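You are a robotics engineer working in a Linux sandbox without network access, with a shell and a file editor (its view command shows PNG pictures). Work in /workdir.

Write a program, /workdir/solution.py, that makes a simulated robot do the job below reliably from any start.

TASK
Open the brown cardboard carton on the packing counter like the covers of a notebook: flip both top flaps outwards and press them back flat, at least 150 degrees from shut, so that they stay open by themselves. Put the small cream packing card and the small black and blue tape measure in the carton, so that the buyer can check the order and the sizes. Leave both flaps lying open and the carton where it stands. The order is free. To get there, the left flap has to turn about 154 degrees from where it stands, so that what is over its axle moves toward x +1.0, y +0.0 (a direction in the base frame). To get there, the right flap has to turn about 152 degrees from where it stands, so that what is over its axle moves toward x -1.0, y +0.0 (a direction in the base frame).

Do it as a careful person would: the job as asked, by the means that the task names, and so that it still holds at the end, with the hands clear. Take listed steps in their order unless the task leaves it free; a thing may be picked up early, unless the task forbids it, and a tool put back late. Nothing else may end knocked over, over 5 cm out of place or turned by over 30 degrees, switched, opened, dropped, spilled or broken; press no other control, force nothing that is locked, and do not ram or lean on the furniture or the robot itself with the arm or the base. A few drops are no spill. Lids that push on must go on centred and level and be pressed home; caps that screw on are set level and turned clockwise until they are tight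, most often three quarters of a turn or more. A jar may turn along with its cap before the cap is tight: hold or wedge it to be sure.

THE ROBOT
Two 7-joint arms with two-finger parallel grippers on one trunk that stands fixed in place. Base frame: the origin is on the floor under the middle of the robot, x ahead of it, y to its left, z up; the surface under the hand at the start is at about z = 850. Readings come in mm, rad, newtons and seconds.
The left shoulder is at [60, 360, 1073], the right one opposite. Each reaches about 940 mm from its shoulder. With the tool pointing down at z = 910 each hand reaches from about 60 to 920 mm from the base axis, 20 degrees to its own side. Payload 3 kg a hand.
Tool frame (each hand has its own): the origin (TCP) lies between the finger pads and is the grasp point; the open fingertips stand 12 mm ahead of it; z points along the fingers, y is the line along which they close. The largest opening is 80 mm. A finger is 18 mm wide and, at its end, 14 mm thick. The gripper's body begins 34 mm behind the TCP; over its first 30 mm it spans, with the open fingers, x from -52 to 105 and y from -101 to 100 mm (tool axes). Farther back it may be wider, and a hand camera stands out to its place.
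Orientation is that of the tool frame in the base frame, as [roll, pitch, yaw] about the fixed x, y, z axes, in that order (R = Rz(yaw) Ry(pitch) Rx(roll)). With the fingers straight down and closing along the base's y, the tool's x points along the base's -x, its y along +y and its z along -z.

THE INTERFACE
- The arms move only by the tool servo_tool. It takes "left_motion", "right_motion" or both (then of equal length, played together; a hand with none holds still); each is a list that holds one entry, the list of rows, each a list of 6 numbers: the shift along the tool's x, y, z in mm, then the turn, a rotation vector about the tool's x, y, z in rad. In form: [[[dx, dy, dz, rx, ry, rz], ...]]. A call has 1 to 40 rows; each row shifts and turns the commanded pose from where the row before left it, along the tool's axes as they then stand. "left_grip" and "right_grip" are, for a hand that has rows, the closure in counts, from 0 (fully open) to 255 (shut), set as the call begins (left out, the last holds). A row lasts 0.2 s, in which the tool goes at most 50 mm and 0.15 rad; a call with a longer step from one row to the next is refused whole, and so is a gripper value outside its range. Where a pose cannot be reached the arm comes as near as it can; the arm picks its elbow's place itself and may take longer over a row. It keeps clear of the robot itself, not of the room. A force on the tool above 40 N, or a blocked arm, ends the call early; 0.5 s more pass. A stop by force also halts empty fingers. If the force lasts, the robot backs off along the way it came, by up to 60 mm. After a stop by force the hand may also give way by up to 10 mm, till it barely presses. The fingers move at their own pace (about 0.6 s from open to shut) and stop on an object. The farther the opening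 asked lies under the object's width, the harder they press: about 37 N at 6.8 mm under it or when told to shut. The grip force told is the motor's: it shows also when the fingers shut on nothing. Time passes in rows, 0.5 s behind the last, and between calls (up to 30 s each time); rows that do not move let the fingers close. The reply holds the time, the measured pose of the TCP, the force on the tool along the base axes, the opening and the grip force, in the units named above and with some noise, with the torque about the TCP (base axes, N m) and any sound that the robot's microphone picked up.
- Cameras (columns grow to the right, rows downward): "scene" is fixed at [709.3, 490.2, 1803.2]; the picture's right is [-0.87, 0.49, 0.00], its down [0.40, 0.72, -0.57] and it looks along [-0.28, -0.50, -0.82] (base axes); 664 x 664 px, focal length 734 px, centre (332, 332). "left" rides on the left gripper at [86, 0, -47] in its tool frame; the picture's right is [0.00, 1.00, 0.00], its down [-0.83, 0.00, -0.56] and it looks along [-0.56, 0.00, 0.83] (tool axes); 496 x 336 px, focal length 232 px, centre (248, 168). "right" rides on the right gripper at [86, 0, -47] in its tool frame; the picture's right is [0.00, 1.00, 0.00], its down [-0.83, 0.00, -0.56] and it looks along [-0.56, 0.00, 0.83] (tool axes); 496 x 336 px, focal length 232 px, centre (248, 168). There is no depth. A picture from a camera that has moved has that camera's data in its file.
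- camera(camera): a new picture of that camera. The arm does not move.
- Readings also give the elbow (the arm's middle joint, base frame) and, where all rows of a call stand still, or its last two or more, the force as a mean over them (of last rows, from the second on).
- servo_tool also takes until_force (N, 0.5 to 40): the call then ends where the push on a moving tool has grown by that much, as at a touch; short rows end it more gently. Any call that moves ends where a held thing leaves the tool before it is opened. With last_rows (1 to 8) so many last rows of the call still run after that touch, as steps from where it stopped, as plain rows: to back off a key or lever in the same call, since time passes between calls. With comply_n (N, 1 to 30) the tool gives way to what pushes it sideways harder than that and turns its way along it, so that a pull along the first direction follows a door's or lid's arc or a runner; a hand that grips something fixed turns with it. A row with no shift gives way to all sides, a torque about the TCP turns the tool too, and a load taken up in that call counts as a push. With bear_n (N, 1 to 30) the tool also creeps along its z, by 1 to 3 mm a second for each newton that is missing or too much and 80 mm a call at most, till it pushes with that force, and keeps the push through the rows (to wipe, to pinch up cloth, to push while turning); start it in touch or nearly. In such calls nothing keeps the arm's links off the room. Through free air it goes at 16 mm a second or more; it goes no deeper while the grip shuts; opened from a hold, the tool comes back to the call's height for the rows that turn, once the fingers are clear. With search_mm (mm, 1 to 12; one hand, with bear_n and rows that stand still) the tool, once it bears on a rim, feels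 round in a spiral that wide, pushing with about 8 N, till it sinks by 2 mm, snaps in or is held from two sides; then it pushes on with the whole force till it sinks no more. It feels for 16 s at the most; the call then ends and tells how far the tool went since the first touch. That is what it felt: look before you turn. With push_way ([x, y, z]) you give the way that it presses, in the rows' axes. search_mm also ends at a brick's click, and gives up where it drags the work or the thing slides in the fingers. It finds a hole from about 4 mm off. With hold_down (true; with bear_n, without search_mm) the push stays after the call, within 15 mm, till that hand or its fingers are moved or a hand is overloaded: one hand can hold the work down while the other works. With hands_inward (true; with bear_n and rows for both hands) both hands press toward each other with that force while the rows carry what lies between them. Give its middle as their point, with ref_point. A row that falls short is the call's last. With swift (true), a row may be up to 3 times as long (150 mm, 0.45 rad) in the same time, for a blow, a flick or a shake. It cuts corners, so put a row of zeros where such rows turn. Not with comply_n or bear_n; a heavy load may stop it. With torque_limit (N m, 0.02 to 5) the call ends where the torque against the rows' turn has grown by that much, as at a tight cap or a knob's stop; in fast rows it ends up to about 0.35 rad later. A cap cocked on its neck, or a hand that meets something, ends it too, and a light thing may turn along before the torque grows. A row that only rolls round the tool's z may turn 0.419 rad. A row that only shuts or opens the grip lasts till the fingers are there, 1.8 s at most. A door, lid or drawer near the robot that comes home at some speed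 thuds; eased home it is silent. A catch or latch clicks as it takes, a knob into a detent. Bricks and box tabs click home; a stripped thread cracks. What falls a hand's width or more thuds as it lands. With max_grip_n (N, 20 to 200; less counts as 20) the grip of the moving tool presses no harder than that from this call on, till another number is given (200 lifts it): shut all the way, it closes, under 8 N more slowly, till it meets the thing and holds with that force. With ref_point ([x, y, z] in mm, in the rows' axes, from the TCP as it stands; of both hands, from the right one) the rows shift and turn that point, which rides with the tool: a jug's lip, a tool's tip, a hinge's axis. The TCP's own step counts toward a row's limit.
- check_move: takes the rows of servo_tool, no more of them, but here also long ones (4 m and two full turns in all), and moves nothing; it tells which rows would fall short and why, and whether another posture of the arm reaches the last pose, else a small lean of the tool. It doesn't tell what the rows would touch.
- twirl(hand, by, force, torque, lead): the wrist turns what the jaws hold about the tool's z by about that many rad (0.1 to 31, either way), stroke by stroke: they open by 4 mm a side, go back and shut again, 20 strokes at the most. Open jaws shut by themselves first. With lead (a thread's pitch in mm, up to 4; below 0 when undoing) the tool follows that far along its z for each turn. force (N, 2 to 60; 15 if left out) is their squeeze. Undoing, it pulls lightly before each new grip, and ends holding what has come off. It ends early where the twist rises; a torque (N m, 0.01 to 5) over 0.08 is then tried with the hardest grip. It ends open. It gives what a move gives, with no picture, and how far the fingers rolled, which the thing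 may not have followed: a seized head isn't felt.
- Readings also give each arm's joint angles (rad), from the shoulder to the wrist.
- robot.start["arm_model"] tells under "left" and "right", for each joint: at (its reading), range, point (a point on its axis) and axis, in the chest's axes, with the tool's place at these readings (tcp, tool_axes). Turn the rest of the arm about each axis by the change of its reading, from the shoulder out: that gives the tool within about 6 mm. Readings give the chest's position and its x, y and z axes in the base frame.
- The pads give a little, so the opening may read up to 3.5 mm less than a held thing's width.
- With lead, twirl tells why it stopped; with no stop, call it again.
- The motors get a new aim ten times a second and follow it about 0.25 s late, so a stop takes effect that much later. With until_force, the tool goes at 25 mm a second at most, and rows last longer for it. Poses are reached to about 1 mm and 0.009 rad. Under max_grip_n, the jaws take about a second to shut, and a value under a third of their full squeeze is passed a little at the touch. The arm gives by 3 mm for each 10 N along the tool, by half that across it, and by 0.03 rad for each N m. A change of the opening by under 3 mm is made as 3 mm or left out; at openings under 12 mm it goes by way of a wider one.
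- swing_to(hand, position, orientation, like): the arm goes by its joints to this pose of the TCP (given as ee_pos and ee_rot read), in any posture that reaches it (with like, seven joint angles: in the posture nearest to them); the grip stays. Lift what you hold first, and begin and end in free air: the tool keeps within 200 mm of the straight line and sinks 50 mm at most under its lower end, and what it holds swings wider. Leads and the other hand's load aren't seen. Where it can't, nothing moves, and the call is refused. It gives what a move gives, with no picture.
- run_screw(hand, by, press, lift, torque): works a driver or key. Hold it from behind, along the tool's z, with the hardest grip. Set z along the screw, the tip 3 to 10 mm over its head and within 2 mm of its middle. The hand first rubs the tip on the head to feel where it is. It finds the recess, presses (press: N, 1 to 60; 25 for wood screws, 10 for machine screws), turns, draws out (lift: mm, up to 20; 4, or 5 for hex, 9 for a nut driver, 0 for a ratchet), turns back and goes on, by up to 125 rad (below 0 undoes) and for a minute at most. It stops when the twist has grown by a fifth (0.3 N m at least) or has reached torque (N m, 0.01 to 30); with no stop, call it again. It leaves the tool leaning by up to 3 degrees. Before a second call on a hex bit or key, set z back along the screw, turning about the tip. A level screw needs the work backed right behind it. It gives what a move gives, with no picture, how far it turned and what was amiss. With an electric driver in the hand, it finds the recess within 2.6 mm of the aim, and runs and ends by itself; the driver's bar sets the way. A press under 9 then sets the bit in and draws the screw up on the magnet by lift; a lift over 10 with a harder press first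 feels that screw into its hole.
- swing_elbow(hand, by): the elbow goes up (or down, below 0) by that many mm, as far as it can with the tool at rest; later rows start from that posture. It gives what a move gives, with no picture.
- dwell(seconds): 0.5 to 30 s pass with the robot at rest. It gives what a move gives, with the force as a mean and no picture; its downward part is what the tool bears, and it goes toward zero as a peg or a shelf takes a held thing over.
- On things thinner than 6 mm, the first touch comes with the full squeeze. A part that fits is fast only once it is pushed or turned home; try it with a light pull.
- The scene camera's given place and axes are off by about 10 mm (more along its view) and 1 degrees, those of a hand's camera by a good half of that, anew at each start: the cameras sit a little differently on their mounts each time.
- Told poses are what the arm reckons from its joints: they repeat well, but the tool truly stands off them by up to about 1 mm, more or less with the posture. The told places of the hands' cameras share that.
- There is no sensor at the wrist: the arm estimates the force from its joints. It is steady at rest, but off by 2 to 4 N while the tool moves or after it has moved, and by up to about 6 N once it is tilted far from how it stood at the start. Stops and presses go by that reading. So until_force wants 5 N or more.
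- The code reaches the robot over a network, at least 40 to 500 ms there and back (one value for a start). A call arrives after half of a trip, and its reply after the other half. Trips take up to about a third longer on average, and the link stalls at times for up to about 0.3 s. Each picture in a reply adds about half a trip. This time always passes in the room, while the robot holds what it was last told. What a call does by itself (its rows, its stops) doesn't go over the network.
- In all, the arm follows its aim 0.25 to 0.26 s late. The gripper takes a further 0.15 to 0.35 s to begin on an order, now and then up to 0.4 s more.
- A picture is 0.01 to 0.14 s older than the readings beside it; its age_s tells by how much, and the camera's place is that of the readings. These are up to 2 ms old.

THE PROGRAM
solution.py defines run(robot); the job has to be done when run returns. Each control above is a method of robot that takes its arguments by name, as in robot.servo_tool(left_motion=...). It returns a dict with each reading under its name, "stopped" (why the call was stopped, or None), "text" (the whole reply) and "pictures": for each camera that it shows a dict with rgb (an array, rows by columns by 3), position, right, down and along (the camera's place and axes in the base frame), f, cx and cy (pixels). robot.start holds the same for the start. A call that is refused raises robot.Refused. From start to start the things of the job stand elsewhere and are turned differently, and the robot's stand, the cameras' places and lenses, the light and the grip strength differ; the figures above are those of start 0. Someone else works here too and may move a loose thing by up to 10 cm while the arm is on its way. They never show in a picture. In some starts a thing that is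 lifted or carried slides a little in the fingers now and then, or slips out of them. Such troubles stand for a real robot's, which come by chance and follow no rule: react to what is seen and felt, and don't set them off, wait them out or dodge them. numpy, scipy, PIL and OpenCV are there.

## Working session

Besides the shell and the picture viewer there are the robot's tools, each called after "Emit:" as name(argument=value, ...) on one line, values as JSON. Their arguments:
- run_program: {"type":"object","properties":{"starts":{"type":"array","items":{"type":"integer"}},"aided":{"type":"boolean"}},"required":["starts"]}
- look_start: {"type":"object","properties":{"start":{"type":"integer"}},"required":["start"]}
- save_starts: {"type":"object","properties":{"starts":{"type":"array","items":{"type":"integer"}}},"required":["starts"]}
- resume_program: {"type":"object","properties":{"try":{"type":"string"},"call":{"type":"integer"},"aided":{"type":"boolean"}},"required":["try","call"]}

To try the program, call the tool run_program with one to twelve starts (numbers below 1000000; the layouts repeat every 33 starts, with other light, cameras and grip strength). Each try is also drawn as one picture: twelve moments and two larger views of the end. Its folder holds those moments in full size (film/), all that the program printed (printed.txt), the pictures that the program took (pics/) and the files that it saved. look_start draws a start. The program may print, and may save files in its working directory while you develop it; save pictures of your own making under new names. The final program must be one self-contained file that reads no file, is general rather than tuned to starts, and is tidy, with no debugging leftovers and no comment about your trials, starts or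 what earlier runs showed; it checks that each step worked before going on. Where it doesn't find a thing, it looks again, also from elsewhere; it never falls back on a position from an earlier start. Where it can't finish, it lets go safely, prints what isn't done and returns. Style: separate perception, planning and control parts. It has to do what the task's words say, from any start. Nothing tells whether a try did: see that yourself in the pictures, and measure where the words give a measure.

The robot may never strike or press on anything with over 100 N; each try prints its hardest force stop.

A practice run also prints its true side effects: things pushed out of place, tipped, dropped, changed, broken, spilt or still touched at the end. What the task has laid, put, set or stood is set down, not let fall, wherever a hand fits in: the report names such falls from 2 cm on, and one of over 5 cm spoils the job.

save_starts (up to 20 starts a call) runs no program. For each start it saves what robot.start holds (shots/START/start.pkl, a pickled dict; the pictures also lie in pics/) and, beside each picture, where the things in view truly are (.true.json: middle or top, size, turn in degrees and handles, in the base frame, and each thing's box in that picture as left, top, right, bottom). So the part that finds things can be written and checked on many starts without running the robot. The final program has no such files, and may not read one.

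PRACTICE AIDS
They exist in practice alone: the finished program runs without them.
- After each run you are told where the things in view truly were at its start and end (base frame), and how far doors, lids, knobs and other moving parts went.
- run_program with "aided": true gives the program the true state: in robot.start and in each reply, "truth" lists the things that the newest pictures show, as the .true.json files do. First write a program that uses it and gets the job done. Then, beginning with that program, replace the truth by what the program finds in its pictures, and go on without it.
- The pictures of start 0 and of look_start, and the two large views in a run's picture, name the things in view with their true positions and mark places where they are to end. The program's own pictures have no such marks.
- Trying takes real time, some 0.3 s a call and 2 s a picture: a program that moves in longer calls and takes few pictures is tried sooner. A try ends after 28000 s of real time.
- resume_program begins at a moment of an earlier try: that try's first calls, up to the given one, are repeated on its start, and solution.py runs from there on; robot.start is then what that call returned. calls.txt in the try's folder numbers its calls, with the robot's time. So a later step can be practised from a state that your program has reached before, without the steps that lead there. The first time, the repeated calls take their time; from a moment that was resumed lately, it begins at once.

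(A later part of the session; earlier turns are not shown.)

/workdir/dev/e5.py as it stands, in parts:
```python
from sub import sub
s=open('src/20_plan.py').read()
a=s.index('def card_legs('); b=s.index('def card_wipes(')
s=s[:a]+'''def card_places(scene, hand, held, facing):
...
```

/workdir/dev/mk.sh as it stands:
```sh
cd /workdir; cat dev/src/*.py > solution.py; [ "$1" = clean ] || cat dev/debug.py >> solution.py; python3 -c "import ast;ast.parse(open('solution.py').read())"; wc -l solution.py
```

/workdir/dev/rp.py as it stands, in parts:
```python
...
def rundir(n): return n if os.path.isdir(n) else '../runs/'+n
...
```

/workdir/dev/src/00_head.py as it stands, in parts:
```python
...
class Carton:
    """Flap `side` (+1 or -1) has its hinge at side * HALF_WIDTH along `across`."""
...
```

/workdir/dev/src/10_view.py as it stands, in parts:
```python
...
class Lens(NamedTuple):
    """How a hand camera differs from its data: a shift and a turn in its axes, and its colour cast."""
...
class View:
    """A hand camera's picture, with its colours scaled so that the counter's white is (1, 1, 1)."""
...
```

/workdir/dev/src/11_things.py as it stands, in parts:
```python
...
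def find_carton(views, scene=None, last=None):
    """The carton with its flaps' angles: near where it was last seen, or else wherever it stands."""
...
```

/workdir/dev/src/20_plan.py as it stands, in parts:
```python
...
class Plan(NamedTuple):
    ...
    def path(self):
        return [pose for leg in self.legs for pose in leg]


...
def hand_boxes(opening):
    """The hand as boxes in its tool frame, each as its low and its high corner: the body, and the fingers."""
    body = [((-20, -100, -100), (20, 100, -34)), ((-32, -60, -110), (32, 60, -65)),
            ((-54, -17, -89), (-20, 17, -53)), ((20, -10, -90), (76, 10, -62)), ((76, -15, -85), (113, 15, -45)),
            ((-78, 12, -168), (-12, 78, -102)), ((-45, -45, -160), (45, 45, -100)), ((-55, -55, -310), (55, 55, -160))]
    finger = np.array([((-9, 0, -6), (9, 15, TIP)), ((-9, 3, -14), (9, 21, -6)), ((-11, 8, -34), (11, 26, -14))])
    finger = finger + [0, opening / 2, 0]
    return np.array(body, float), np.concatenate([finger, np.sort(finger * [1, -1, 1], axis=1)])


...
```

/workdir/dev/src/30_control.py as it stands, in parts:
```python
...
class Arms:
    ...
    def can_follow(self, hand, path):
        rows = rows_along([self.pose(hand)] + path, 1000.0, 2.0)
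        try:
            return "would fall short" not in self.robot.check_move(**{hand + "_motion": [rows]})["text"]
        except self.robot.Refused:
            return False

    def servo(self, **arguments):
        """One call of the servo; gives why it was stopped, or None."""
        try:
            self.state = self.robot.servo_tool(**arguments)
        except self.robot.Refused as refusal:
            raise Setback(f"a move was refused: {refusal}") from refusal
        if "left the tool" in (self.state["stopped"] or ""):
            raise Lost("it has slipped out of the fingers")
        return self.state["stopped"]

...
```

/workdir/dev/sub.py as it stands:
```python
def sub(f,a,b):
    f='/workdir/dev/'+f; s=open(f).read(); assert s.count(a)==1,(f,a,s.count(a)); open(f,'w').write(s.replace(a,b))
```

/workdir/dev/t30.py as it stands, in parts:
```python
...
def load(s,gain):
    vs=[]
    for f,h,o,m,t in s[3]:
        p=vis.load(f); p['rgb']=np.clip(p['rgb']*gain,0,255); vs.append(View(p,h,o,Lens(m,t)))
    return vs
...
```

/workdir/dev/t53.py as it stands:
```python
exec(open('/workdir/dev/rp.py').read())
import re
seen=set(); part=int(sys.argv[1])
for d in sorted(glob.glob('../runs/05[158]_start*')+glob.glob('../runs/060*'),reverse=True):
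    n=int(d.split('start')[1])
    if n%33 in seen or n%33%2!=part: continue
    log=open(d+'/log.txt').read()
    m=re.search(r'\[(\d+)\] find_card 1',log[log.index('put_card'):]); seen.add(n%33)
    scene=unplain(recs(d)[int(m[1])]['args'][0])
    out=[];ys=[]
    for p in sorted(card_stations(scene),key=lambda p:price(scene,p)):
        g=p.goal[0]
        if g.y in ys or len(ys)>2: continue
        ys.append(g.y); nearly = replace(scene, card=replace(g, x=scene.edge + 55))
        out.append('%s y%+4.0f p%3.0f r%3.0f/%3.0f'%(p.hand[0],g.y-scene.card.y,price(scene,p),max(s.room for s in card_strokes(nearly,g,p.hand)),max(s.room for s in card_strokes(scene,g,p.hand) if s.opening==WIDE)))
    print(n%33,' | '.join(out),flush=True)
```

Emit:
run_program(starts=[212,213,214,215,216,217,218,219,220,221,222,223], aided=false)

```text
start 212: the program ran to its end; ended at 321 s after 149 calls; force stops 0; side effects: none; picture: runs/063_start212/film.png
truly, at the start (base frame, mm): left flap middle [706.0, 50.0, 952.0], turned to 10.8 degrees (shut 0.0, open 170.0); right flap middle [584.0, 26.0, 954.0], turned to 12.9 degrees (shut 0.0, open 170.0); packing card middle [510.0, -370.0, 850.0], turned -90.0 degrees; unsealed red-marked Brivenn t-shirt carton middle [645.0, 38.0, 895.0], turned -169.0 degrees; tape measure middle [501.0, 349.0, 883.0], turned 20.0 degrees; bagged t-shirt middle [644.0, 36.0, 917.0]; bagged t-shirt middle [644.0, 38.0, 892.0]; rubber stamp middle [680.0, -280.0, 889.0], turned -90.0 degrees; lid middle [900.0, 150.0, 1060.0], turned -90.0 degrees
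truly, at the end (base frame, mm): left flap middle [815.0, 76.0, 952.0], turned to 168.3 degrees (shut 0.0, open 170.0); right flap middle [474.0, 2.0, 955.0], turned to 165.5 degrees (shut 0.0, open 170.0); packing card middle [668.0, -111.0, 890.0], turned -169.0 degrees; unsealed red-marked Brivenn t-shirt carton middle [644.0, 39.0, 895.0], turned -168.0 degrees; tape measure middle [610.0, 198.0, 887.0], turned 12.0 degrees; rubber stamp middle [680.0, -280.0, 889.0], turned -90.0 degrees
truly, parts that move: left flap turns from 0 (shut) to 170 (open) degrees: 10.8 at the start, 10.8 to 168.3 on the way, 168.3 at the end; right flap turns from 0 (shut) to 170 (open) degrees: 12.9 at the start, 0.2 to 165.5 on the way, 165.5 at the end; cash box key turns from 0 (shut) to 90 (open) degrees: 0 at the start, 0 to 0 on the way, 0 at the end; cash box lid turns from 0 (shut) to 105 (open) degrees: -0 at the start, -0 to -0 on the way, -0 at the end; top packing counter drawer slides from 0 (shut) to 488 (open) mm: 0 at the start, 0 to 0 on the way, 0 at the end
put the tape measure in: it has slipped out of the fingers
put the tape measure in: it has slipped out of the fingers
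Done.

start 213: the program ran to its end; ended at 258 s after 151 calls; force stops 0; side effects: none; picture: runs/063_start213/film.png
truly, at the start (base frame, mm): left flap middle [532.0, -50.0, 952.0], turned to 10.8 degrees (shut 0.0, open 170.0); right flap middle [408.0, -50.0, 954.0], turned to 12.9 degrees (shut 0.0, open 170.0); packing card middle [360.0, -470.0, 850.0], turned -90.0 degrees; unsealed red-marked Brivenn t-shirt carton middle [470.0, -50.0, 895.0], turned -180.0 degrees; tape measure middle [401.0, 195.0, 883.0], turned -120.0 degrees; lid middle [750.0, 50.0, 1060.0], turned -90.0 degrees; bagged t-shirt middle [468.0, -52.0, 917.0]; rubber stamp middle [530.0, -380.0, 889.0], turned -90.0 degrees; bagged t-shirt middle [469.0, -49.0, 892.0]; bagged t-shirt middle [470.0, -47.0, 867.0]; water bottle middle [750.0, 50.0, 956.0], turned -90.0 degrees; ink pad middle [710.0, -370.0, 858.0], turned -90.0 degrees
truly, at the end (base frame, mm): left flap middle [643.0, -52.0, 952.0], turned to 169.0 degrees (shut 0.0, open 170.0); right flap middle [293.0, -48.0, 954.0], turned to 166.6 degrees (shut 0.0, open 170.0); packing card middle [463.0, 115.0, 888.0], turned 179.0 degrees; unsealed red-marked Brivenn t-shirt carton middle [468.0, -50.0, 895.0], turned 179.0 degrees; tape measure middle [466.0, -213.0, 887.0], turned 179.0 degrees; rubber stamp middle [530.0, -380.0, 889.0], turned -90.0 degrees
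truly, parts that move: left flap turns from 0 (shut) to 170 (open) degrees: 10.8 at the start, 10.8 to 169 on the way, 169 at the end; right flap turns from 0 (shut) to 170 (open) degrees: 12.9 at the start, 0 to 166.6 on the way, 166.6 at the end; cash box lid turns from 0 (shut) to 105 (open) degrees: -0 at the start, -0 to -0 on the way, -0 at the end; cash box key turns from 0 (shut) to 90 (open) degrees: 0 at the start, 0 to 0 on the way, 0 at the end; top packing counter drawer slides from 0 (shut) to 488 (open) mm: 0 at the start, 0 to 0 on the way, 0 at the end
Done.

start 214: the program ran to its end; ended at 219 s after 129 calls; force stops 0; side effects: none; picture: runs/063_start214/film.png
truly, at the start (base frame, mm): left flap middle [641.0, 59.0, 952.0], turned to 10.8 degrees (shut 0.0, open 170.0); right flap middle [517.0, 59.0, 954.0], turned to 12.9 degrees (shut 0.0, open 170.0); packing card middle [460.0, -270.0, 850.0], turned -90.0 degrees; unsealed red-marked Brivenn t-shirt carton middle [579.0, 59.0, 895.0], turned -180.0 degrees; tape measure middle [406.0, 469.0, 883.0], turned 2.0 degrees; rubber stamp middle [630.0, -180.0, 889.0], turned -90.0 degrees; bagged t-shirt middle [577.0, 57.0, 917.0]; bagged t-shirt middle [578.0, 60.0, 892.0]; lid middle [850.0, 250.0, 1060.0], turned -90.0 degrees; bagged t-shirt middle [579.0, 62.0, 867.0]; ink pad middle [810.0, -170.0, 858.0], turned -90.0 degrees; cash box key middle [706.0, -409.0, 886.0], turned to 0.0 degrees (shut 0.0, open 90.0)
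truly, at the end (base frame, mm): left flap middle [752.0, 60.0, 951.0], turned to 169.4 degrees (shut 0.0, open 170.0); right flap middle [402.0, 58.0, 955.0], turned to 166.0 degrees (shut 0.0, open 170.0); packing card middle [603.0, -106.0, 889.0], turned 0.0 degrees; unsealed red-marked Brivenn t-shirt carton middle [576.0, 59.0, 895.0], turned -180.0 degrees; tape measure middle [574.0, 223.0, 887.0], turned 0.0 degrees; lid middle [850.0, 250.0, 1060.0], turned -90.0 degrees; rubber stamp middle [630.0, -180.0, 889.0], turned -90.0 degrees
truly, parts that move: left flap turns from 0 (shut) to 170 (open) degrees: 10.8 at the start, 10.8 to 169.4 on the way, 169.4 at the end; right flap turns from 0 (shut) to 170 (open) degrees: 12.9 at the start, -0 to 166 on the way, 166 at the end; cash box key turns from 0 (shut) to 90 (open) degrees: 0 at the start, 0 to 0 on the way, 0 at the end; cash box lid turns from 0 (shut) to 105 (open) degrees: -0 at the start, -0 to -0 on the way, -0 at the end; top packing counter drawer slides from 0 (shut) to 488 (open) mm: 0 at the start, 0 to 0 on the way, 0 at the end
Done.

start 215: the program ran to its end; ended at 261 s after 138 calls; force stops 0; side effects: none; picture: runs/063_start215/film.png
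truly, at the start (base frame, mm): left flap middle [635.0, 102.0, 952.0], turned to 10.8 degrees (shut 0.0, open 170.0); right flap middle [591.0, -14.0, 954.0], turned to 12.9 degrees (shut 0.0, open 170.0); packing card middle [510.0, -420.0, 850.0], turned -90.0 degrees; unsealed red-marked Brivenn t-shirt carton middle [613.0, 44.0, 895.0], turned -110.0 degrees; tape measure middle [602.0, 289.0, 883.0], turned -87.0 degrees; rubber stamp middle [680.0, -330.0, 889.0], turned -90.0 degrees; bagged t-shirt middle [614.0, 42.0, 917.0]; bagged t-shirt middle [612.0, 43.0, 892.0]
truly, at the end (base frame, mm): left flap middle [672.0, 208.0, 955.0], turned to 166.2 degrees (shut 0.0, open 170.0); right flap middle [553.0, -121.0, 953.0], turned to 167.7 degrees (shut 0.0, open 170.0); packing card middle [749.0, -15.0, 890.0], turned -111.0 degrees; unsealed red-marked Brivenn t-shirt carton middle [613.0, 44.0, 895.0], turned -110.0 degrees; tape measure middle [461.0, 98.0, 887.0], turned -112.0 degrees
truly, parts that move: left flap turns from 0 (shut) to 170 (open) degrees: 10.8 at the start, 3.1 to 166.2 on the way, 166.2 at the end; right flap turns from 0 (shut) to 170 (open) degrees: 12.9 at the start, 12.9 to 167.7 on the way, 167.7 at the end; cash box key turns from 0 (shut) to 90 (open) degrees: 0 at the start, 0 to 0 on the way, 0 at the end; top packing counter drawer slides from 0 (shut) to 488 (open) mm: 0 at the start, 0 to 0 on the way, 0 at the end; iron heat dial turns from 0 (shut) to 270 (open) degrees: 0 at the start, 0 to 0 on the way, 0 at the end; cash box lid turns from 0 (shut) to 105 (open) degrees: -0 at the start, -0 to -0 on the way, -0 at the end
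Done.

start 216: the program ran to its end; ended at 300 s after 147 calls; force stops 0; side effects: none; picture: runs/063_start216/film.png
truly, at the start (base frame, mm): left flap middle [673.0, 3.0, 952.0], turned to 10.8 degrees (shut 0.0, open 170.0); right flap middle [549.0, 9.0, 954.0], turned to 12.9 degrees (shut 0.0, open 170.0); packing card middle [460.0, -420.0, 850.0], turned -90.0 degrees; unsealed red-marked Brivenn t-shirt carton middle [611.0, 6.0, 895.0], turned 177.0 degrees; tape measure middle [704.0, 320.0, 883.0], turned -60.0 degrees; lid middle [850.0, 100.0, 1060.0], turned -90.0 degrees; rubber stamp middle [630.0, -330.0, 889.0], turned -90.0 degrees; bagged t-shirt middle [609.0, 4.0, 917.0]; water bottle middle [850.0, 100.0, 956.0], turned -90.0 degrees; iron plug middle [935.0, 440.0, 1050.0], turned -90.0 degrees; bagged t-shirt middle [610.0, 7.0, 892.0]; tumbler middle [850.0, 220.0, 896.0], turned -90.0 degrees; ink pad middle [810.0, -320.0, 858.0], turned -90.0 degrees; cash box key middle [706.0, -559.0, 886.0], turned to 0.0 degrees (shut 0.0, open 90.0); pen pot middle [860.0, 360.0, 899.0], turned -90.0 degrees; bagged t-shirt middle [611.0, 9.0, 867.0]
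truly, at the end (base frame, mm): left flap middle [783.0, 1.0, 951.0], turned to 170.0 degrees (shut 0.0, open 170.0); right flap middle [434.0, 15.0, 956.0], turned to 165.3 degrees (shut 0.0, open 170.0); packing card middle [608.0, -157.0, 888.0], turned -2.0 degrees; unsealed red-marked Brivenn t-shirt carton middle [608.0, 8.0, 895.0], turned 178.0 degrees; tape measure middle [614.0, 170.0, 887.0], turned 175.0 degrees; rubber stamp middle [630.0, -330.0, 889.0], turned -90.0 degrees
truly, parts that move: left flap turns from 0 (shut) to 170 (open) degrees: 10.8 at the start, 10.8 to 170 on the way, 170 at the end; right flap turns from 0 (shut) to 170 (open) degrees: 12.9 at the start, -0 to 165.3 on the way, 165.3 at the end; cash box key turns from 0 (shut) to 90 (open) degrees: 0 at the start, 0 to 0 on the way, 0 at the end; cash box lid turns from 0 (shut) to 105 (open) degrees: -0 at the start, -0 to -0 on the way, -0 at the end; top packing counter drawer slides from 0 (shut) to 488 (open) mm: 0 at the start, 0 to 0 on the way, 0 at the end; iron heat dial turns from 0 (shut) to 270 (open) degrees: 0 at the start, 0 to 0 on the way, 0 at the end
Done.

start 217: the program ran to its end; ended at 259 s after 133 calls; force stops 0; side effects: none; picture: runs/063_start217/film.png
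truly, at the start (base frame, mm): left flap middle [754.0, 123.0, 952.0], turned to 10.8 degrees (shut 0.0, open 170.0); right flap middle [633.0, 95.0, 954.0], turned to 12.9 degrees (shut 0.0, open 170.0); packing card middle [560.0, -320.0, 850.0], turned -90.0 degrees; unsealed red-marked Brivenn t-shirt carton middle [694.0, 109.0, 895.0], turned -167.0 degrees; tape measure middle [519.0, 442.0, 883.0], turned -16.0 degrees
truly, at the end (base frame, mm): left flap middle [861.0, 150.0, 952.0], turned to 169.3 degrees (shut 0.0, open 170.0); right flap middle [522.0, 67.0, 955.0], turned to 165.4 degrees (shut 0.0, open 170.0); packing card middle [624.0, 244.0, 890.0], turned 14.0 degrees; unsealed red-marked Brivenn t-shirt carton middle [691.0, 108.0, 895.0], turned -166.0 degrees; tape measure middle [729.0, -50.0, 887.0], turned 14.0 degrees
truly, parts that move: left flap turns from 0 (shut) to 170 (open) degrees: 10.8 at the start, 10.8 to 169.3 on the way, 169.3 at the end; right flap turns from 0 (shut) to 170 (open) degrees: 12.9 at the start, 0 to 165.4 on the way, 165.4 at the end; top packing counter drawer slides from 0 (shut) to 488 (open) mm: 0 at the start, 0 to 0 on the way, 0 at the end; cash box key turns from 0 (shut) to 90 (open) degrees: 0 at the start, 0 to 0 on the way, 0 at the end; cash box lid turns from 0 (shut) to 105 (open) degrees: -0 at the start, -0 to -0 on the way, -0 at the end
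Done.

start 218: the program ran to its end; ended at 211 s after 117 calls; force stops 0; side effects: none; picture: runs/063_start218/film.png
truly, at the start (base frame, mm): left flap middle [572.0, 121.0, 952.0], turned to 10.8 degrees (shut 0.0, open 170.0); right flap middle [453.0, 85.0, 954.0], turned to 12.9 degrees (shut 0.0, open 170.0); packing card middle [410.0, -370.0, 850.0], turned -90.0 degrees; unsealed red-marked Brivenn t-shirt carton middle [513.0, 103.0, 895.0], turned -163.0 degrees; tape measure middle [530.0, 385.0, 883.0], turned 165.0 degrees; rubber stamp middle [580.0, -280.0, 889.0], turned -90.0 degrees; lid middle [800.0, 150.0, 1060.0], turned -90.0 degrees; bagged t-shirt middle [512.0, 100.0, 917.0]; iron plug middle [885.0, 490.0, 1050.0], turned -90.0 degrees; bagged t-shirt middle [512.0, 103.0, 892.0]; ink pad middle [760.0, -270.0, 858.0], turned -90.0 degrees; bagged t-shirt middle [512.0, 106.0, 867.0]
truly, at the end (base frame, mm): left flap middle [677.0, 152.0, 952.0], turned to 168.8 degrees (shut 0.0, open 170.0); right flap middle [341.0, 52.0, 955.0], turned to 166.2 degrees (shut 0.0, open 170.0); packing card middle [463.0, 244.0, 890.0], turned 17.0 degrees; unsealed red-marked Brivenn t-shirt carton middle [509.0, 102.0, 895.0], turned -163.0 degrees; tape measure middle [555.0, -55.0, 887.0], turned -162.0 degrees
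truly, parts that move: left flap turns from 0 (shut) to 170 (open) degrees: 10.8 at the start, 10.8 to 168.8 on the way, 168.8 at the end; right flap turns from 0 (shut) to 170 (open) degrees: 12.9 at the start, 0.2 to 166.2 on the way, 166.2 at the end; cash box key turns from 0 (shut) to 90 (open) degrees: 0 at the start, 0 to 0 on the way, 0 at the end; cash box lid turns from 0 (shut) to 105 (open) degrees: -0 at the start, -0 to -0 on the way, -0 at the end; iron heat dial turns from 0 (shut) to 270 (open) degrees: 0 at the start, 0 to 0 on the way, 0 at the end; top packing counter drawer slides from 0 (shut) to 488 (open) mm: 0 at the start, 0 to 0 on the way, 0 at the end
Done.

start 219: the program ran to its end; ended at 332 s after 180 calls; force stops 0; side effects: none; picture: runs/063_start219/film.png
truly, at the start (base frame, mm): left flap middle [621.0, 96.0, 952.0], turned to 10.8 degrees (shut 0.0, open 170.0); right flap middle [503.0, 60.0, 954.0], turned to 12.9 degrees (shut 0.0, open 170.0); packing card middle [410.0, -320.0, 850.0], turned -90.0 degrees; unsealed red-marked Brivenn t-shirt carton middle [562.0, 78.0, 895.0], turned -163.0 degrees; tape measure middle [440.0, 401.0, 883.0], turned -117.0 degrees; lid middle [800.0, 200.0, 1060.0], turned -90.0 degrees; bagged t-shirt middle [561.0, 75.0, 917.0]; bagged t-shirt middle [561.0, 78.0, 892.0]; bagged t-shirt middle [561.0, 81.0, 867.0]; water bottle middle [800.0, 200.0, 956.0], turned -90.0 degrees; rubber stamp middle [580.0, -230.0, 889.0], turned -90.0 degrees
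truly, at the end (base frame, mm): left flap middle [714.0, 115.0, 951.0], turned to 170.0 degrees (shut 0.0, open 170.0); right flap middle [372.0, 41.0, 953.0], turned to 167.3 degrees (shut 0.0, open 170.0); packing card middle [577.0, -75.0, 890.0], turned -162.0 degrees; unsealed red-marked Brivenn t-shirt carton middle [543.0, 78.0, 895.0], turned -168.0 degrees; tape measure middle [508.0, 237.0, 887.0], turned -168.0 degrees; rubber stamp middle [580.0, -230.0, 889.0], turned -90.0 degrees; lid middle [800.0, 200.0, 1060.0], turned -90.0 degrees
truly, parts that move: left flap turns from 0 (shut) to 170 (open) degrees: 10.8 at the start, 10.8 to 170 on the way, 170 at the end; right flap turns from 0 (shut) to 170 (open) degrees: 12.9 at the start, -0 to 167.3 on the way, 167.3 at the end; cash box key turns from 0 (shut) to 90 (open) degrees: 0 at the start, 0 to 0 on the way, 0 at the end; cash box lid turns from 0 (shut) to 105 (open) degrees: -0 at the start, -0 to -0 on the way, -0 at the end; top packing counter drawer slides from 0 (shut) to 488 (open) mm: 0 at the start, 0 to 0 on the way, 0 at the end
put the card in: the card is not where it was
put the card in: the card did not come to the edge
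Done.

start 220: the program ran to its end; ended at 274 s after 166 calls; force stops 0; side effects: none; picture: runs/063_start220/film.png
truly, at the start (base frame, mm): left flap middle [668.0, 114.0, 952.0], turned to 10.8 degrees (shut 0.0, open 170.0); right flap middle [552.0, 159.0, 954.0], turned to 12.9 degrees (shut 0.0, open 170.0); packing card middle [460.0, -370.0, 850.0], turned -90.0 degrees; unsealed red-marked Brivenn t-shirt carton middle [610.0, 136.0, 895.0], turned 159.0 degrees; tape measure middle [384.0, 333.0, 883.0], turned 132.0 degrees; bagged t-shirt middle [607.0, 135.0, 917.0]; bagged t-shirt middle [609.0, 137.0, 892.0]; rubber stamp middle [630.0, -280.0, 889.0], turned -90.0 degrees; bagged t-shirt middle [611.0, 139.0, 867.0]; lid middle [850.0, 150.0, 1060.0], turned -90.0 degrees
truly, at the end (base frame, mm): left flap middle [771.0, 72.0, 953.0], turned to 168.1 degrees (shut 0.0, open 170.0); right flap middle [446.0, 202.0, 955.0], turned to 165.3 degrees (shut 0.0, open 170.0); packing card middle [542.0, -14.0, 888.0], turned -22.0 degrees; unsealed red-marked Brivenn t-shirt carton middle [608.0, 137.0, 895.0], turned 158.0 degrees; tape measure middle [669.0, 287.0, 887.0], turned 157.0 degrees; rubber stamp middle [630.0, -280.0, 889.0], turned -90.0 degrees
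truly, parts that move: left flap turns from 0 (shut) to 170 (open) degrees: 10.8 at the start, 10.6 to 168.1 on the way, 168.1 at the end; right flap turns from 0 (shut) to 170 (open) degrees: 12.9 at the start, -0 to 165.3 on the way, 165.3 at the end; iron heat dial turns from 0 (shut) to 270 (open) degrees: 0 at the start, 0 to 0 on the way, 0 at the end; top packing counter drawer slides from 0 (shut) to 488 (open) mm: 0 at the start, 0 to 0 on the way, 0 at the end; cash box key turns from 0 (shut) to 90 (open) degrees: 0 at the start, 0 to 0 on the way, 0 at the end; cash box lid turns from 0 (shut) to 105 (open) degrees: -0 at the start, -0 to -0 on the way, -0 at the end
Done.

start 221: the program ran to its end; ended at 259 s after 148 calls; force stops 0; side effects: none; picture: runs/063_start221/film.png
truly, at the start (base frame, mm): left flap middle [727.0, -15.0, 952.0], turned to 10.8 degrees (shut 0.0, open 170.0); right flap middle [669.0, 95.0, 954.0], turned to 12.9 degrees (shut 0.0, open 170.0); packing card middle [610.0, -420.0, 850.0], turned -90.0 degrees; unsealed red-marked Brivenn t-shirt carton middle [698.0, 40.0, 895.0], turned 118.0 degrees; tape measure middle [807.0, 304.0, 883.0], turned -58.0 degrees; bagged t-shirt middle [695.0, 41.0, 917.0]; bagged t-shirt middle [698.0, 41.0, 892.0]; bagged t-shirt middle [701.0, 41.0, 867.0]; lid middle [1000.0, 100.0, 1060.0], turned -90.0 degrees
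truly, at the end (base frame, mm): left flap middle [778.0, -115.0, 952.0], turned to 168.5 degrees (shut 0.0, open 170.0); right flap middle [617.0, 195.0, 954.0], turned to 166.3 degrees (shut 0.0, open 170.0); packing card middle [554.0, -41.0, 888.0], turned -63.0 degrees; unsealed red-marked Brivenn t-shirt carton middle [697.0, 40.0, 895.0], turned 117.0 degrees; tape measure middle [841.0, 116.0, 887.0], turned -63.0 degrees
truly, parts that move: left flap turns from 0 (shut) to 170 (open) degrees: 10.8 at the start, 10.8 to 168.5 on the way, 168.5 at the end; right flap turns from 0 (shut) to 170 (open) degrees: 12.9 at the start, 0.4 to 166.3 on the way, 166.3 at the end; top packing counter drawer slides from 0 (shut) to 488 (open) mm: 0 at the start, 0 to 0 on the way, 0 at the end; cash box key turns from 0 (shut) to 90 (open) degrees: 0 at the start, 0 to 0 on the way, 0 at the end; cash box lid turns from 0 (shut) to 105 (open) degrees: -0 at the start, -0 to -0 on the way, -0 at the end
Done.

start 222: the program ran to its end; ended at 395 s after 181 calls; force stops 0; side effects: none; picture: runs/063_start222/film.png
truly, at the start (base frame, mm): left flap middle [696.0, 40.0, 952.0], turned to 10.8 degrees (shut 0.0, open 170.0); right flap middle [573.0, 56.0, 954.0], turned to 12.9 degrees (shut 0.0, open 170.0); packing card middle [460.0, -320.0, 850.0], turned -90.0 degrees; unsealed red-marked Brivenn t-shirt carton middle [635.0, 48.0, 895.0], turned 173.0 degrees; tape measure middle [429.0, 394.0, 883.0], turned 21.0 degrees; rubber stamp middle [630.0, -230.0, 889.0], turned -90.0 degrees; lid middle [850.0, 200.0, 1060.0], turned -90.0 degrees; bagged t-shirt middle [633.0, 46.0, 917.0]; bagged t-shirt middle [634.0,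 49.0, 892.0]; water bottle middle [850.0, 200.0, 956.0], turned -90.0 degrees; ink pad middle [810.0, -220.0, 858.0], turned -90.0 degrees; cash box key middle [706.0, -459.0, 886.0], turned to 0.0 degrees (shut 0.0, open 90.0); tumbler middle [850.0, 320.0, 896.0], turned -90.0 degrees
truly, at the end (base frame, mm): left flap middle [804.0, 27.0, 951.0], turned to 170.0 degrees (shut 0.0, open 170.0); right flap middle [457.0, 71.0, 956.0], turned to 164.8 degrees (shut 0.0, open 170.0); packing card middle [604.0, -114.0, 888.0], turned -7.0 degrees; unsealed red-marked Brivenn t-shirt carton middle [630.0, 49.0, 895.0], turned 173.0 degrees; tape measure middle [650.0, 211.0, 887.0], turned -6.0 degrees; lid middle [856.0, 246.0, 1060.0], turned -89.0 degrees; rubber stamp middle [630.0, -230.0, 889.0], turned -90.0 degrees
truly, parts that move: left flap turns from 0 (shut) to 170 (open) degrees: 10.8 at the start, 10.8 to 170 on the way, 170 at the end; right flap turns from 0 (shut) to 170 (open) degrees: 12.9 at the start, -0 to 164.8 on the way, 164.8 at the end; cash box key turns from 0 (shut) to 90 (open) degrees: 0 at the start, 0 to 0 on the way, 0 at the end; cash box lid turns from 0 (shut) to 105 (open) degrees: -0 at the start, -0 to -0 on the way, -0 at the end; top packing counter drawer slides from 0 (shut) to 488 (open) mm: 0 at the start, 0 to 0 on the way, 0 at the end
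put the card in: the card is not where it was
put the card in: the card still lies on the counter
Done.

start 223: the program ran to its end; ended at 205 s after 120 calls; force stops 0; side effects: none; picture: runs/063_start223/film.png
truly, at the start (base frame, mm): left flap middle [723.0, 22.0, 952.0], turned to 10.8 degrees (shut 0.0, open 170.0); right flap middle [689.0, -98.0, 954.0], turned to 12.9 degrees (shut 0.0, open 170.0); packing card middle [610.0, -420.0, 850.0], turned -90.0 degrees; unsealed red-marked Brivenn t-shirt carton middle [706.0, -38.0, 895.0], turned -106.0 degrees; tape measure middle [812.0, 323.0, 883.0], turned 135.0 degrees; bagged t-shirt middle [707.0, -40.0, 917.0]; bagged t-shirt middle [705.0, -38.0, 892.0]
truly, at the end (base frame, mm): left flap middle [755.0, 132.0, 955.0], turned to 166.1 degrees (shut 0.0, open 170.0); right flap middle [656.0, -204.0, 953.0], turned to 168.1 degrees (shut 0.0, open 170.0); packing card middle [838.0, -115.0, 890.0], turned -107.0 degrees; unsealed red-marked Brivenn t-shirt carton middle [706.0, -36.0, 895.0], turned -106.0 degrees; tape measure middle [552.0, 10.0, 887.0], turned -108.0 degrees
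truly, parts that move: left flap turns from 0 (shut) to 170 (open) degrees: 10.8 at the start, 2.2 to 166.1 on the way, 166.1 at the end; right flap turns from 0 (shut) to 170 (open) degrees: 12.9 at the start, 12.9 to 168.1 on the way, 168.1 at the end; top packing counter drawer slides from 0 (shut) to 488 (open) mm: 0 at the start, 0 to 0 on the way, 0 at the end; cash box key turns from 0 (shut) to 90 (open) degrees: 0 at the start, 0 to 0 on the way, 0 at the end; cash box lid turns from 0 (shut) to 105 (open) degrees: -0 at the start, -0 to -0 on the way, -0 at the end
Done.
```

View /workdir/runs/063_start219/film.png

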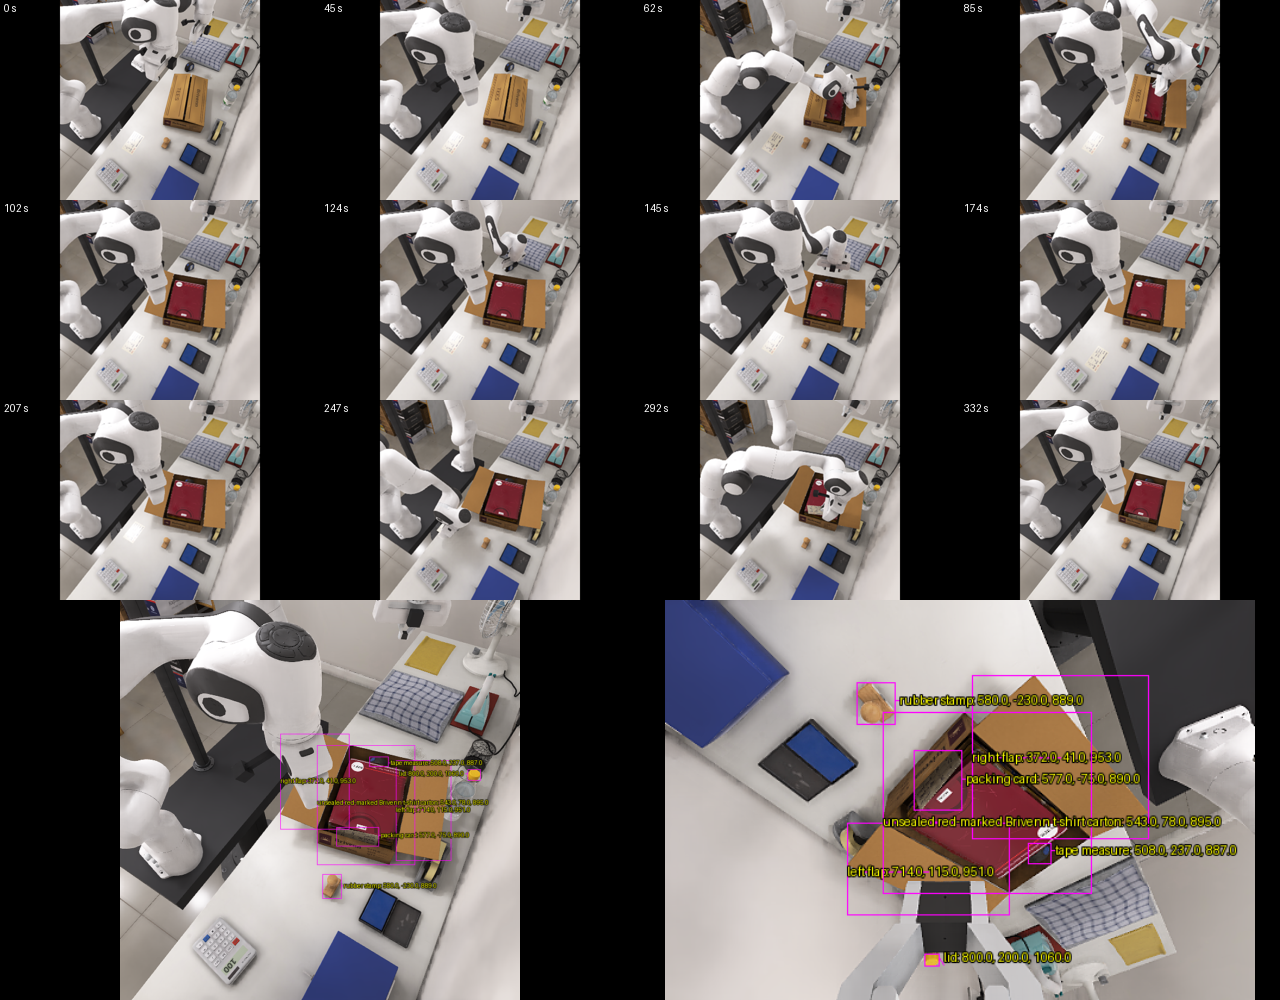

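```bash
cd /workdir; cat > dev/t54.py <<'EOF'
exec(open('/workdir/dev/rp.py').read())
import json
d=rundir(sys.argv[1]); fs=sorted(glob.glob(d+'/pics/*.png')); c=Carton(*eval(sys.argv[2]))
fs=[f for f in fs if 'scene' not in f]
for a,b in zip(fs,fs[1:]):
    ja,jb=json.load(open(a[:-3]+'json')),json.load(open(b[:-3]+'json'))
    if 'left' in a and 'right' in b and ja['position'][2]>1300 and jb['position'][2]>1300 and int(os.path.basename(a)[:3])>14:
        vs=[View(vis.load(f),h,0,Lens()) for f,h in ((a,'left'),(b,'right'))]
        r=find_carton(vs,None,c); c=r or c
        print(os.path.basename(a),r and np.array([r.x,r.y,*np.degrees([r.yaw,r.plus_angle,r.minus_angle])]))
    elif ja['position'][2]<1300: print('    ',os.path.basename(a),ja['position'])
EOF
python3 dev/t54.py 063_start219 '562,78,0.3,0.2,0.2'
```

```text
     000_left.png [403.7, 275.3, 1273.4]
016_left.png None
     022_right.png [594.2, 86.5, 1163.6]
036_left.png [566.2  67.9  17.7 173.2   3.4]
     041_left.png [533.2, 68.2, 1149.2]
056_left.png [563.8  70.1  17.5 178.9 165.4]
     061_left.png [390.6, 428.7, 1029.3]
     066_left.png [374.3, 435.3, 955.1]
     078_left.png [488.5, 298.0, 1100.1]
082_left.png [563.7  70.1  17.4 179.2 165.6]
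     088_right.png [380.6, -321.5, 1054.1]
     094_right.png [381.1, -320.4, 953.7]
100_left.png [563.6  70.1  17.5 179.  165.8]
     105_right.png [445.7, -348.5, 1053.3]
     111_right.png [445.3, -347.1, 952.2]
     116_right.png [313.7, -205.7, 1051.7]
122_left.png None
     125_right.png [360.7, -172.0, 1290.6]
127_left.png [556.1  77.4  17.2 175.3 183.8]
131_left.png [554.   70.6  16.9 172.5 185.1]
134_left.png [558.3  70.2  17.2 177.9 166.8]
137_left.png [563.7  70.1  17.5 178.7 165.7]
     143_right.png [345.5, -262.0, 1054.1]
     148_right.png [346.6, -261.9, 953.7]
     153_right.png [272.3, -244.4, 1051.4]
     156_right.png [261.9, -247.5, 1037.1]
     161_right.png [261.5, -248.2, 936.3]
     166_right.png [250.5, -245.9, 1034.8]
     169_right.png [191.7, -224.2, 992.2]
     175_right.png [230.5, -254.2, 959.3]
     187_right.png [539.4, -84.8, 1117.8]
194_left.png [544.4  69.5  12.9 178.1 141.3]
     198_left.png [323.2, 28.7, 1254.1]
210_left.png None
```

```bash
cd /workdir; ls runs/063_start219/film; sed -n '112,160p' runs/063_start219/calls.txt | sed 's/servo_tool/S/; s/camera/CAM/; s/check_move/chk/; s/ s / /' | tr '\n' ';'; python3 - <<'EOF'
from PIL import Image
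import glob
d='runs/063_start219/'
fs=sorted(glob.glob(d+'film/*'))
im=Image.new('RGB',(496*3,336*3))
for i,f in enumerate(['137_left','143_right','153_right','166_right','169_right','175_right']):
    im.paste(Image.open(d+'pics/'+f+'.png'),(496*(i%3),336*(i//3)))
ls=[f for f in sorted(glob.glob(d+'pics/*_left.png')) if 175<int(f[-12:-9])<196]; print(ls)
for i,f in enumerate(ls[:2]): im.paste(Image.open(f),(496*i,672))
im.paste(Image.open(fs[9]).crop((0,200,496,536)),(992,672))
im.save('/tmp/m.png')
EOF
```

```text
00_0s.png
01_45s.png
02_62s.png
03_85s.png
04_102s.png
05_124s.png
06_145s.png
07_174s.png
08_207s.png
09_247s.png
10_292s.png
11_332s.png
112 226.6 S;113 226.8 CAM;114 227.3 CAM;115 232.4 chk;116 232.8 chk;117 237.0 S;118 237.3 CAM;119 237.8 chk;120 238.8 S;121 240.4 S;122 242.0 S;123 242.3 CAM;124 244.5 S;125 247.2 S;126 249.1 S;127 249.3 CAM;128 249.9 chk;129 251.2 S;130 251.5 CAM;131 252.1 chk;132 253.1 S;133 254.7 S;134 256.0 S;135 256.3 CAM;136 258.5 S;137 259.7 S;138 261.5 S;139 261.8 CAM;140 262.4 chk;141 266.8 S;142 267.1 CAM;143 272.4 S;144 274.2 S;145 276.2 S;146 277.4 S;147 277.7 CAM;148 280.1 S;149 280.5 chk;150 284.9 S;151 286.6 S;152 286.9 CAM;153 287.7 chk;154 292.3 S;155 297.5 S;156 299.1 S;157 301.3 S;158 301.6 CAM;159 302.1 chk;160 304.1 S;['runs/063_start219/pics/180_left.png', 'runs/063_start219/pics/194_left.png']
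```

View /tmp/m.png

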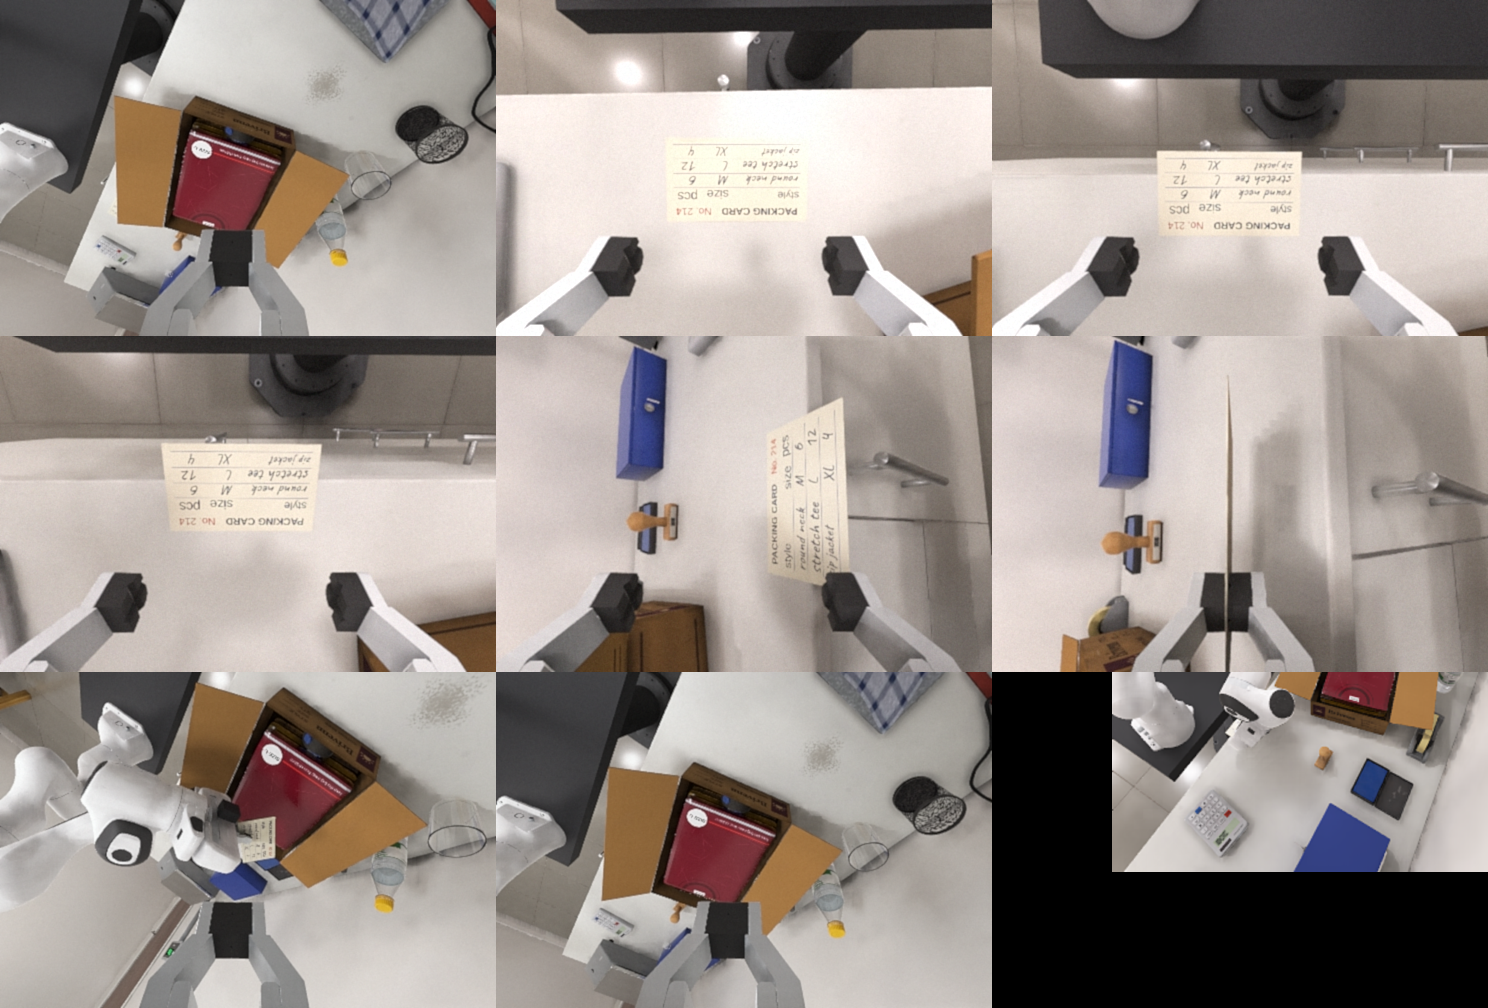

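```bash
cd /workdir; cat > solution.py <<'EOF'
def run(robot):
    r=robot.camera(camera='scene'); s=robot.start
    t=r['truth']; t=t.get('things',t) if isinstance(t,dict) else t
    print([(x['name'][:10],x['centre'],x.get('now'),x.get('yaw')) for x in t if 'flap' in x['name'] or 'carton' in x['name']])
    print([s.get(k) for k in ('right_ee_pos','right_ee_rot','right_ft_force','right_elbow')])
EOF
```

```text
(no output)
```

Emit:
resume_program(try="063_start219", call=125, aided=true)

```text
start 219: the program ran to its end; ended at 248 s after 1 calls; force stops 0; side effects: packing slip is still touched; open carton right flap is still touched; picture: runs/064_start219/film.png
truly, at the start (base frame, mm): left flap middle [621.0, 96.0, 952.0], turned to 10.8 degrees (shut 0.0, open 170.0); right flap middle [503.0, 60.0, 954.0], turned to 12.9 degrees (shut 0.0, open 170.0); packing card middle [410.0, -320.0, 850.0], turned -90.0 degrees; unsealed red-marked Brivenn t-shirt carton middle [562.0, 78.0, 895.0], turned -163.0 degrees; tape measure middle [440.0, 401.0, 883.0], turned -117.0 degrees; lid middle [800.0, 200.0, 1060.0], turned -90.0 degrees; bagged t-shirt middle [561.0, 75.0, 917.0]; bagged t-shirt middle [561.0, 78.0, 892.0]; bagged t-shirt middle [561.0, 81.0, 867.0]; water bottle middle [800.0, 200.0, 956.0], turned -90.0 degrees; rubber stamp middle [580.0, -230.0, 889.0], turned -90.0 degrees
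truly, at the end (base frame, mm): left flap middle [715.0, 122.0, 952.0], turned to 169.2 degrees (shut 0.0, open 170.0); right flap middle [374.0, 43.0, 955.0], turned to 166.2 degrees (shut 0.0, open 170.0); packing card middle [315.0, -247.0, 850.0], turned -90.0 degrees; unsealed red-marked Brivenn t-shirt carton middle [544.0, 82.0, 895.0], turned -167.0 degrees; tape measure middle [508.0, 240.0, 887.0], turned -167.0 degrees; rubber stamp middle [580.0, -230.0, 889.0], turned -90.0 degrees; calculator middle [420.0, -520.0, 860.0], turned -98.0 degrees; cash box key middle [656.0, -459.0, 886.0], turned to 0.0 degrees (shut 0.0, open 90.0); bagged t-shirt middle [548.0, 84.0, 867.0]; bagged t-shirt middle [548.0, 82.0, 892.0]; bagged t-shirt middle [548.0, 79.0, 917.0]; ink pad middle [760.0, -220.0, 858.0], turned -90.0 degrees; lid middle [800.0, 200.0, 1060.0], turned -90.0 degrees
truly, parts that move: left flap turns from 0 (shut) to 170 (open) degrees: 10.8 at the start, 10.8 to 169.2 on the way, 169.2 at the end; right flap turns from 0 (shut) to 170 (open) degrees: 12.9 at the start, -0 to 166.2 on the way, 166.2 at the end; cash box key turns from 0 (shut) to 90 (open) degrees: 0 at the start, 0 to 0 on the way, 0 at the end; cash box lid turns from 0 (shut) to 105 (open) degrees: -0 at the start, -0 to -0 on the way, -0 at the end
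[('left flap', [715.0, 122.0, 952.0], 169.2, None), ('right flap', [374.0, 43.0, 955.0], 166.2, None), ('unsealed r', [544.0, 82.0, 895.0], None, -167.0)]
[[327.2, -246.0, 865.6], [-3.141, -0.522, 3.138], [6.4, -2.7, 7.6], [125.1, -350.8, 1393.0]]
```

Emit:
resume_program(try="063_start219", call=141, aided=true)

```text
start 219: the program ran to its end; ended at 267 s after 1 calls; force stops 0; side effects: none; picture: runs/065_start219/film.png
truly, at the start (base frame, mm): left flap middle [621.0, 96.0, 952.0], turned to 10.8 degrees (shut 0.0, open 170.0); right flap middle [503.0, 60.0, 954.0], turned to 12.9 degrees (shut 0.0, open 170.0); packing card middle [410.0, -320.0, 850.0], turned -90.0 degrees; unsealed red-marked Brivenn t-shirt carton middle [562.0, 78.0, 895.0], turned -163.0 degrees; tape measure middle [440.0, 401.0, 883.0], turned -117.0 degrees; lid middle [800.0, 200.0, 1060.0], turned -90.0 degrees; bagged t-shirt middle [561.0, 75.0, 917.0]; bagged t-shirt middle [561.0, 78.0, 892.0]; bagged t-shirt middle [561.0, 81.0, 867.0]; water bottle middle [800.0, 200.0, 956.0], turned -90.0 degrees; rubber stamp middle [580.0, -230.0, 889.0], turned -90.0 degrees
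truly, at the end (base frame, mm): left flap middle [713.0, 121.0, 951.0], turned to 169.9 degrees (shut 0.0, open 170.0); right flap middle [381.0, 48.0, 975.0], turned to 143.6 degrees (shut 0.0, open 170.0); packing card middle [305.0, -244.0, 850.0], turned -90.0 degrees; unsealed red-marked Brivenn t-shirt carton middle [542.0, 83.0, 895.0], turned -168.0 degrees; tape measure middle [507.0, 242.0, 887.0], turned -168.0 degrees; rubber stamp middle [580.0, -230.0, 889.0], turned -90.0 degrees; calculator middle [420.0, -520.0, 860.0], turned -98.0 degrees; bagged t-shirt middle [547.0, 79.0, 917.0]; bagged t-shirt middle [547.0, 82.0, 892.0]; bagged t-shirt middle [547.0, 85.0, 867.0]; lid middle [800.0, 200.0, 1060.0], turned -90.0 degrees
truly, parts that move: left flap turns from 0 (shut) to 170 (open) degrees: 10.8 at the start, 10.8 to 169.9 on the way, 169.9 at the end; right flap turns from 0 (shut) to 170 (open) degrees: 12.9 at the start, 12.9 to 166.2 on the way, 143.6 at the end; cash box key turns from 0 (shut) to 90 (open) degrees: 0 at the start, 0 to 0 on the way, 0 at the end
[('left flap', [713.0, 121.0, 951.0], 169.9, None), ('right flap', [381.0, 48.0, 975.0], 143.6, None), ('unsealed r', [542.0, 83.0, 895.0], None, -168.0)]
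[[266.2, -189.3, 939.4], [-2.068, -0.382, -2.173], [-2.5, 1.7, 0.2], [39.1, -346.8, 1399.0]]
```

```bash
cd /workdir/dev; cp -r src old/src_063; (python3 t37.py 0 > /tmp/ta.txt 2>&1 & python3 t37.py 1 > /tmp/tb.txt 2>&1; wait); cat > e1.py <<'EOF'
from sub import sub
sub('src/20_plan.py','''    body = [((-20, -100, -100), (20, 100, -34)), ((-32, -60, -110), (32, 60, -65)),
''','''    body = [((-20, -100, -70), (20, 100, -34)), ((-25, -101, -118), (25, 101, -70)), ((-32, -60, -118), (32, 60, -65)),
''')
EOF
python3 e1.py; python3 t53.py 0 > /tmp/a4.txt & python3 t53.py 1 > /tmp/b4.txt; wait; diff <(cat /tmp/a3.txt /tmp/b3.txt | sort -n | cut -d'|' -f1) <(cat /tmp/a4.txt /tmp/b4.txt | sort -n | cut -d'|' -f1) | grep '^[<>]' | sort -k2,2n -s; (python3 t37.py 0 > /tmp/ta2.txt 2>&1 & python3 t37.py 1 > /tmp/tb2.txt 2>&1; wait); wc /tmp/ta.txt; head -3 /tmp/ta.txt; cd ..; sh dev/mk.sh
```

```text
< 1 r y+108 p108 r 27/ 26 
> 1 r y+108 p108 r 26/ 25 
< 9 r y +54 p101 r 14/ 26 
> 9 r y +54 p101 r 10/ 22 
< 20 r y+126 p131 r 10/ 29 
> 20 r y+126 p131 r  8/ 25 
< 24 r y +90 p105 r 22/ 33 
> 24 r y +90 p105 r 21/ 30 
< 26 r y+108 p158 r 29/ 29 
> 26 r y+108 p158 r 28/ 28 
  14  362 1460 /tmp/ta.txt
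 0 (1, -1) 14s l o80 h42 lean 12 room 32 price 135 -> SLOT end  1 room 10 price  82
 2 (-1, 1) 7s l o80 h42 lean 12 room 10 price 154 -> SLOT end  1 room 10 price 100
 4 (1,) 4s l o54 h46 lean  0 room 23 price 308 -> rest end  1 room 40 price 294  THEN l o80 h42 lean 12 room 17 price 124 -> SLOT end -1 room 10 price  86
2074 solution.py
```

```bash
cd /workdir; f(){ cat $1 $2 | sed -E 's/ [0-9]+s / /' | sort -n; }; diff <(f /tmp/ta.txt /tmp/tb.txt) <(f /tmp/ta2.txt /tmp/tb2.txt) | grep '^[<>]' | sort -k2,2n -s | cut -c1-170; awk 'length>120' solution.py | head -3 | cut -c1-60
```

```text
<  5 (-1, 1) l o80 h46 lean 20 room 10 price 194 -> SLOT end  1 room  7 price 122
>  5 (-1,) l o80 h42 lean  0 room 24 price 383 -> rest end  1 room 40 price 377  THEN l o80 h42 lean 12 room 40 price  97 -> SLOT end  1 room 10 price  78
<  7 (1, -1) l o80 h42 lean 12 room  8 price 176 -> SLOT end  1 room 10 price 110
>  7 (1, -1) l o80 h46 lean 20 room 12 price 197 -> SLOT end  1 room  7 price 116
< 18 (1, -1) l o80 h42 lean 12 room 23 price 117 -> SLOT end  1 room 10 price 101
> 18 (1, -1) l o80 h42 lean 12 room 21 price 117 -> SLOT end  1 room 10 price 101
                    h=hs[0]; _log('      #%d %5.1f %s'%(_N['
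    _REC.append(dict(fn=name,views=[v.tag+tuple(v.arms.lense
            if t: s=f"{s} err {np.array([r.x-t['centre'][0],
```

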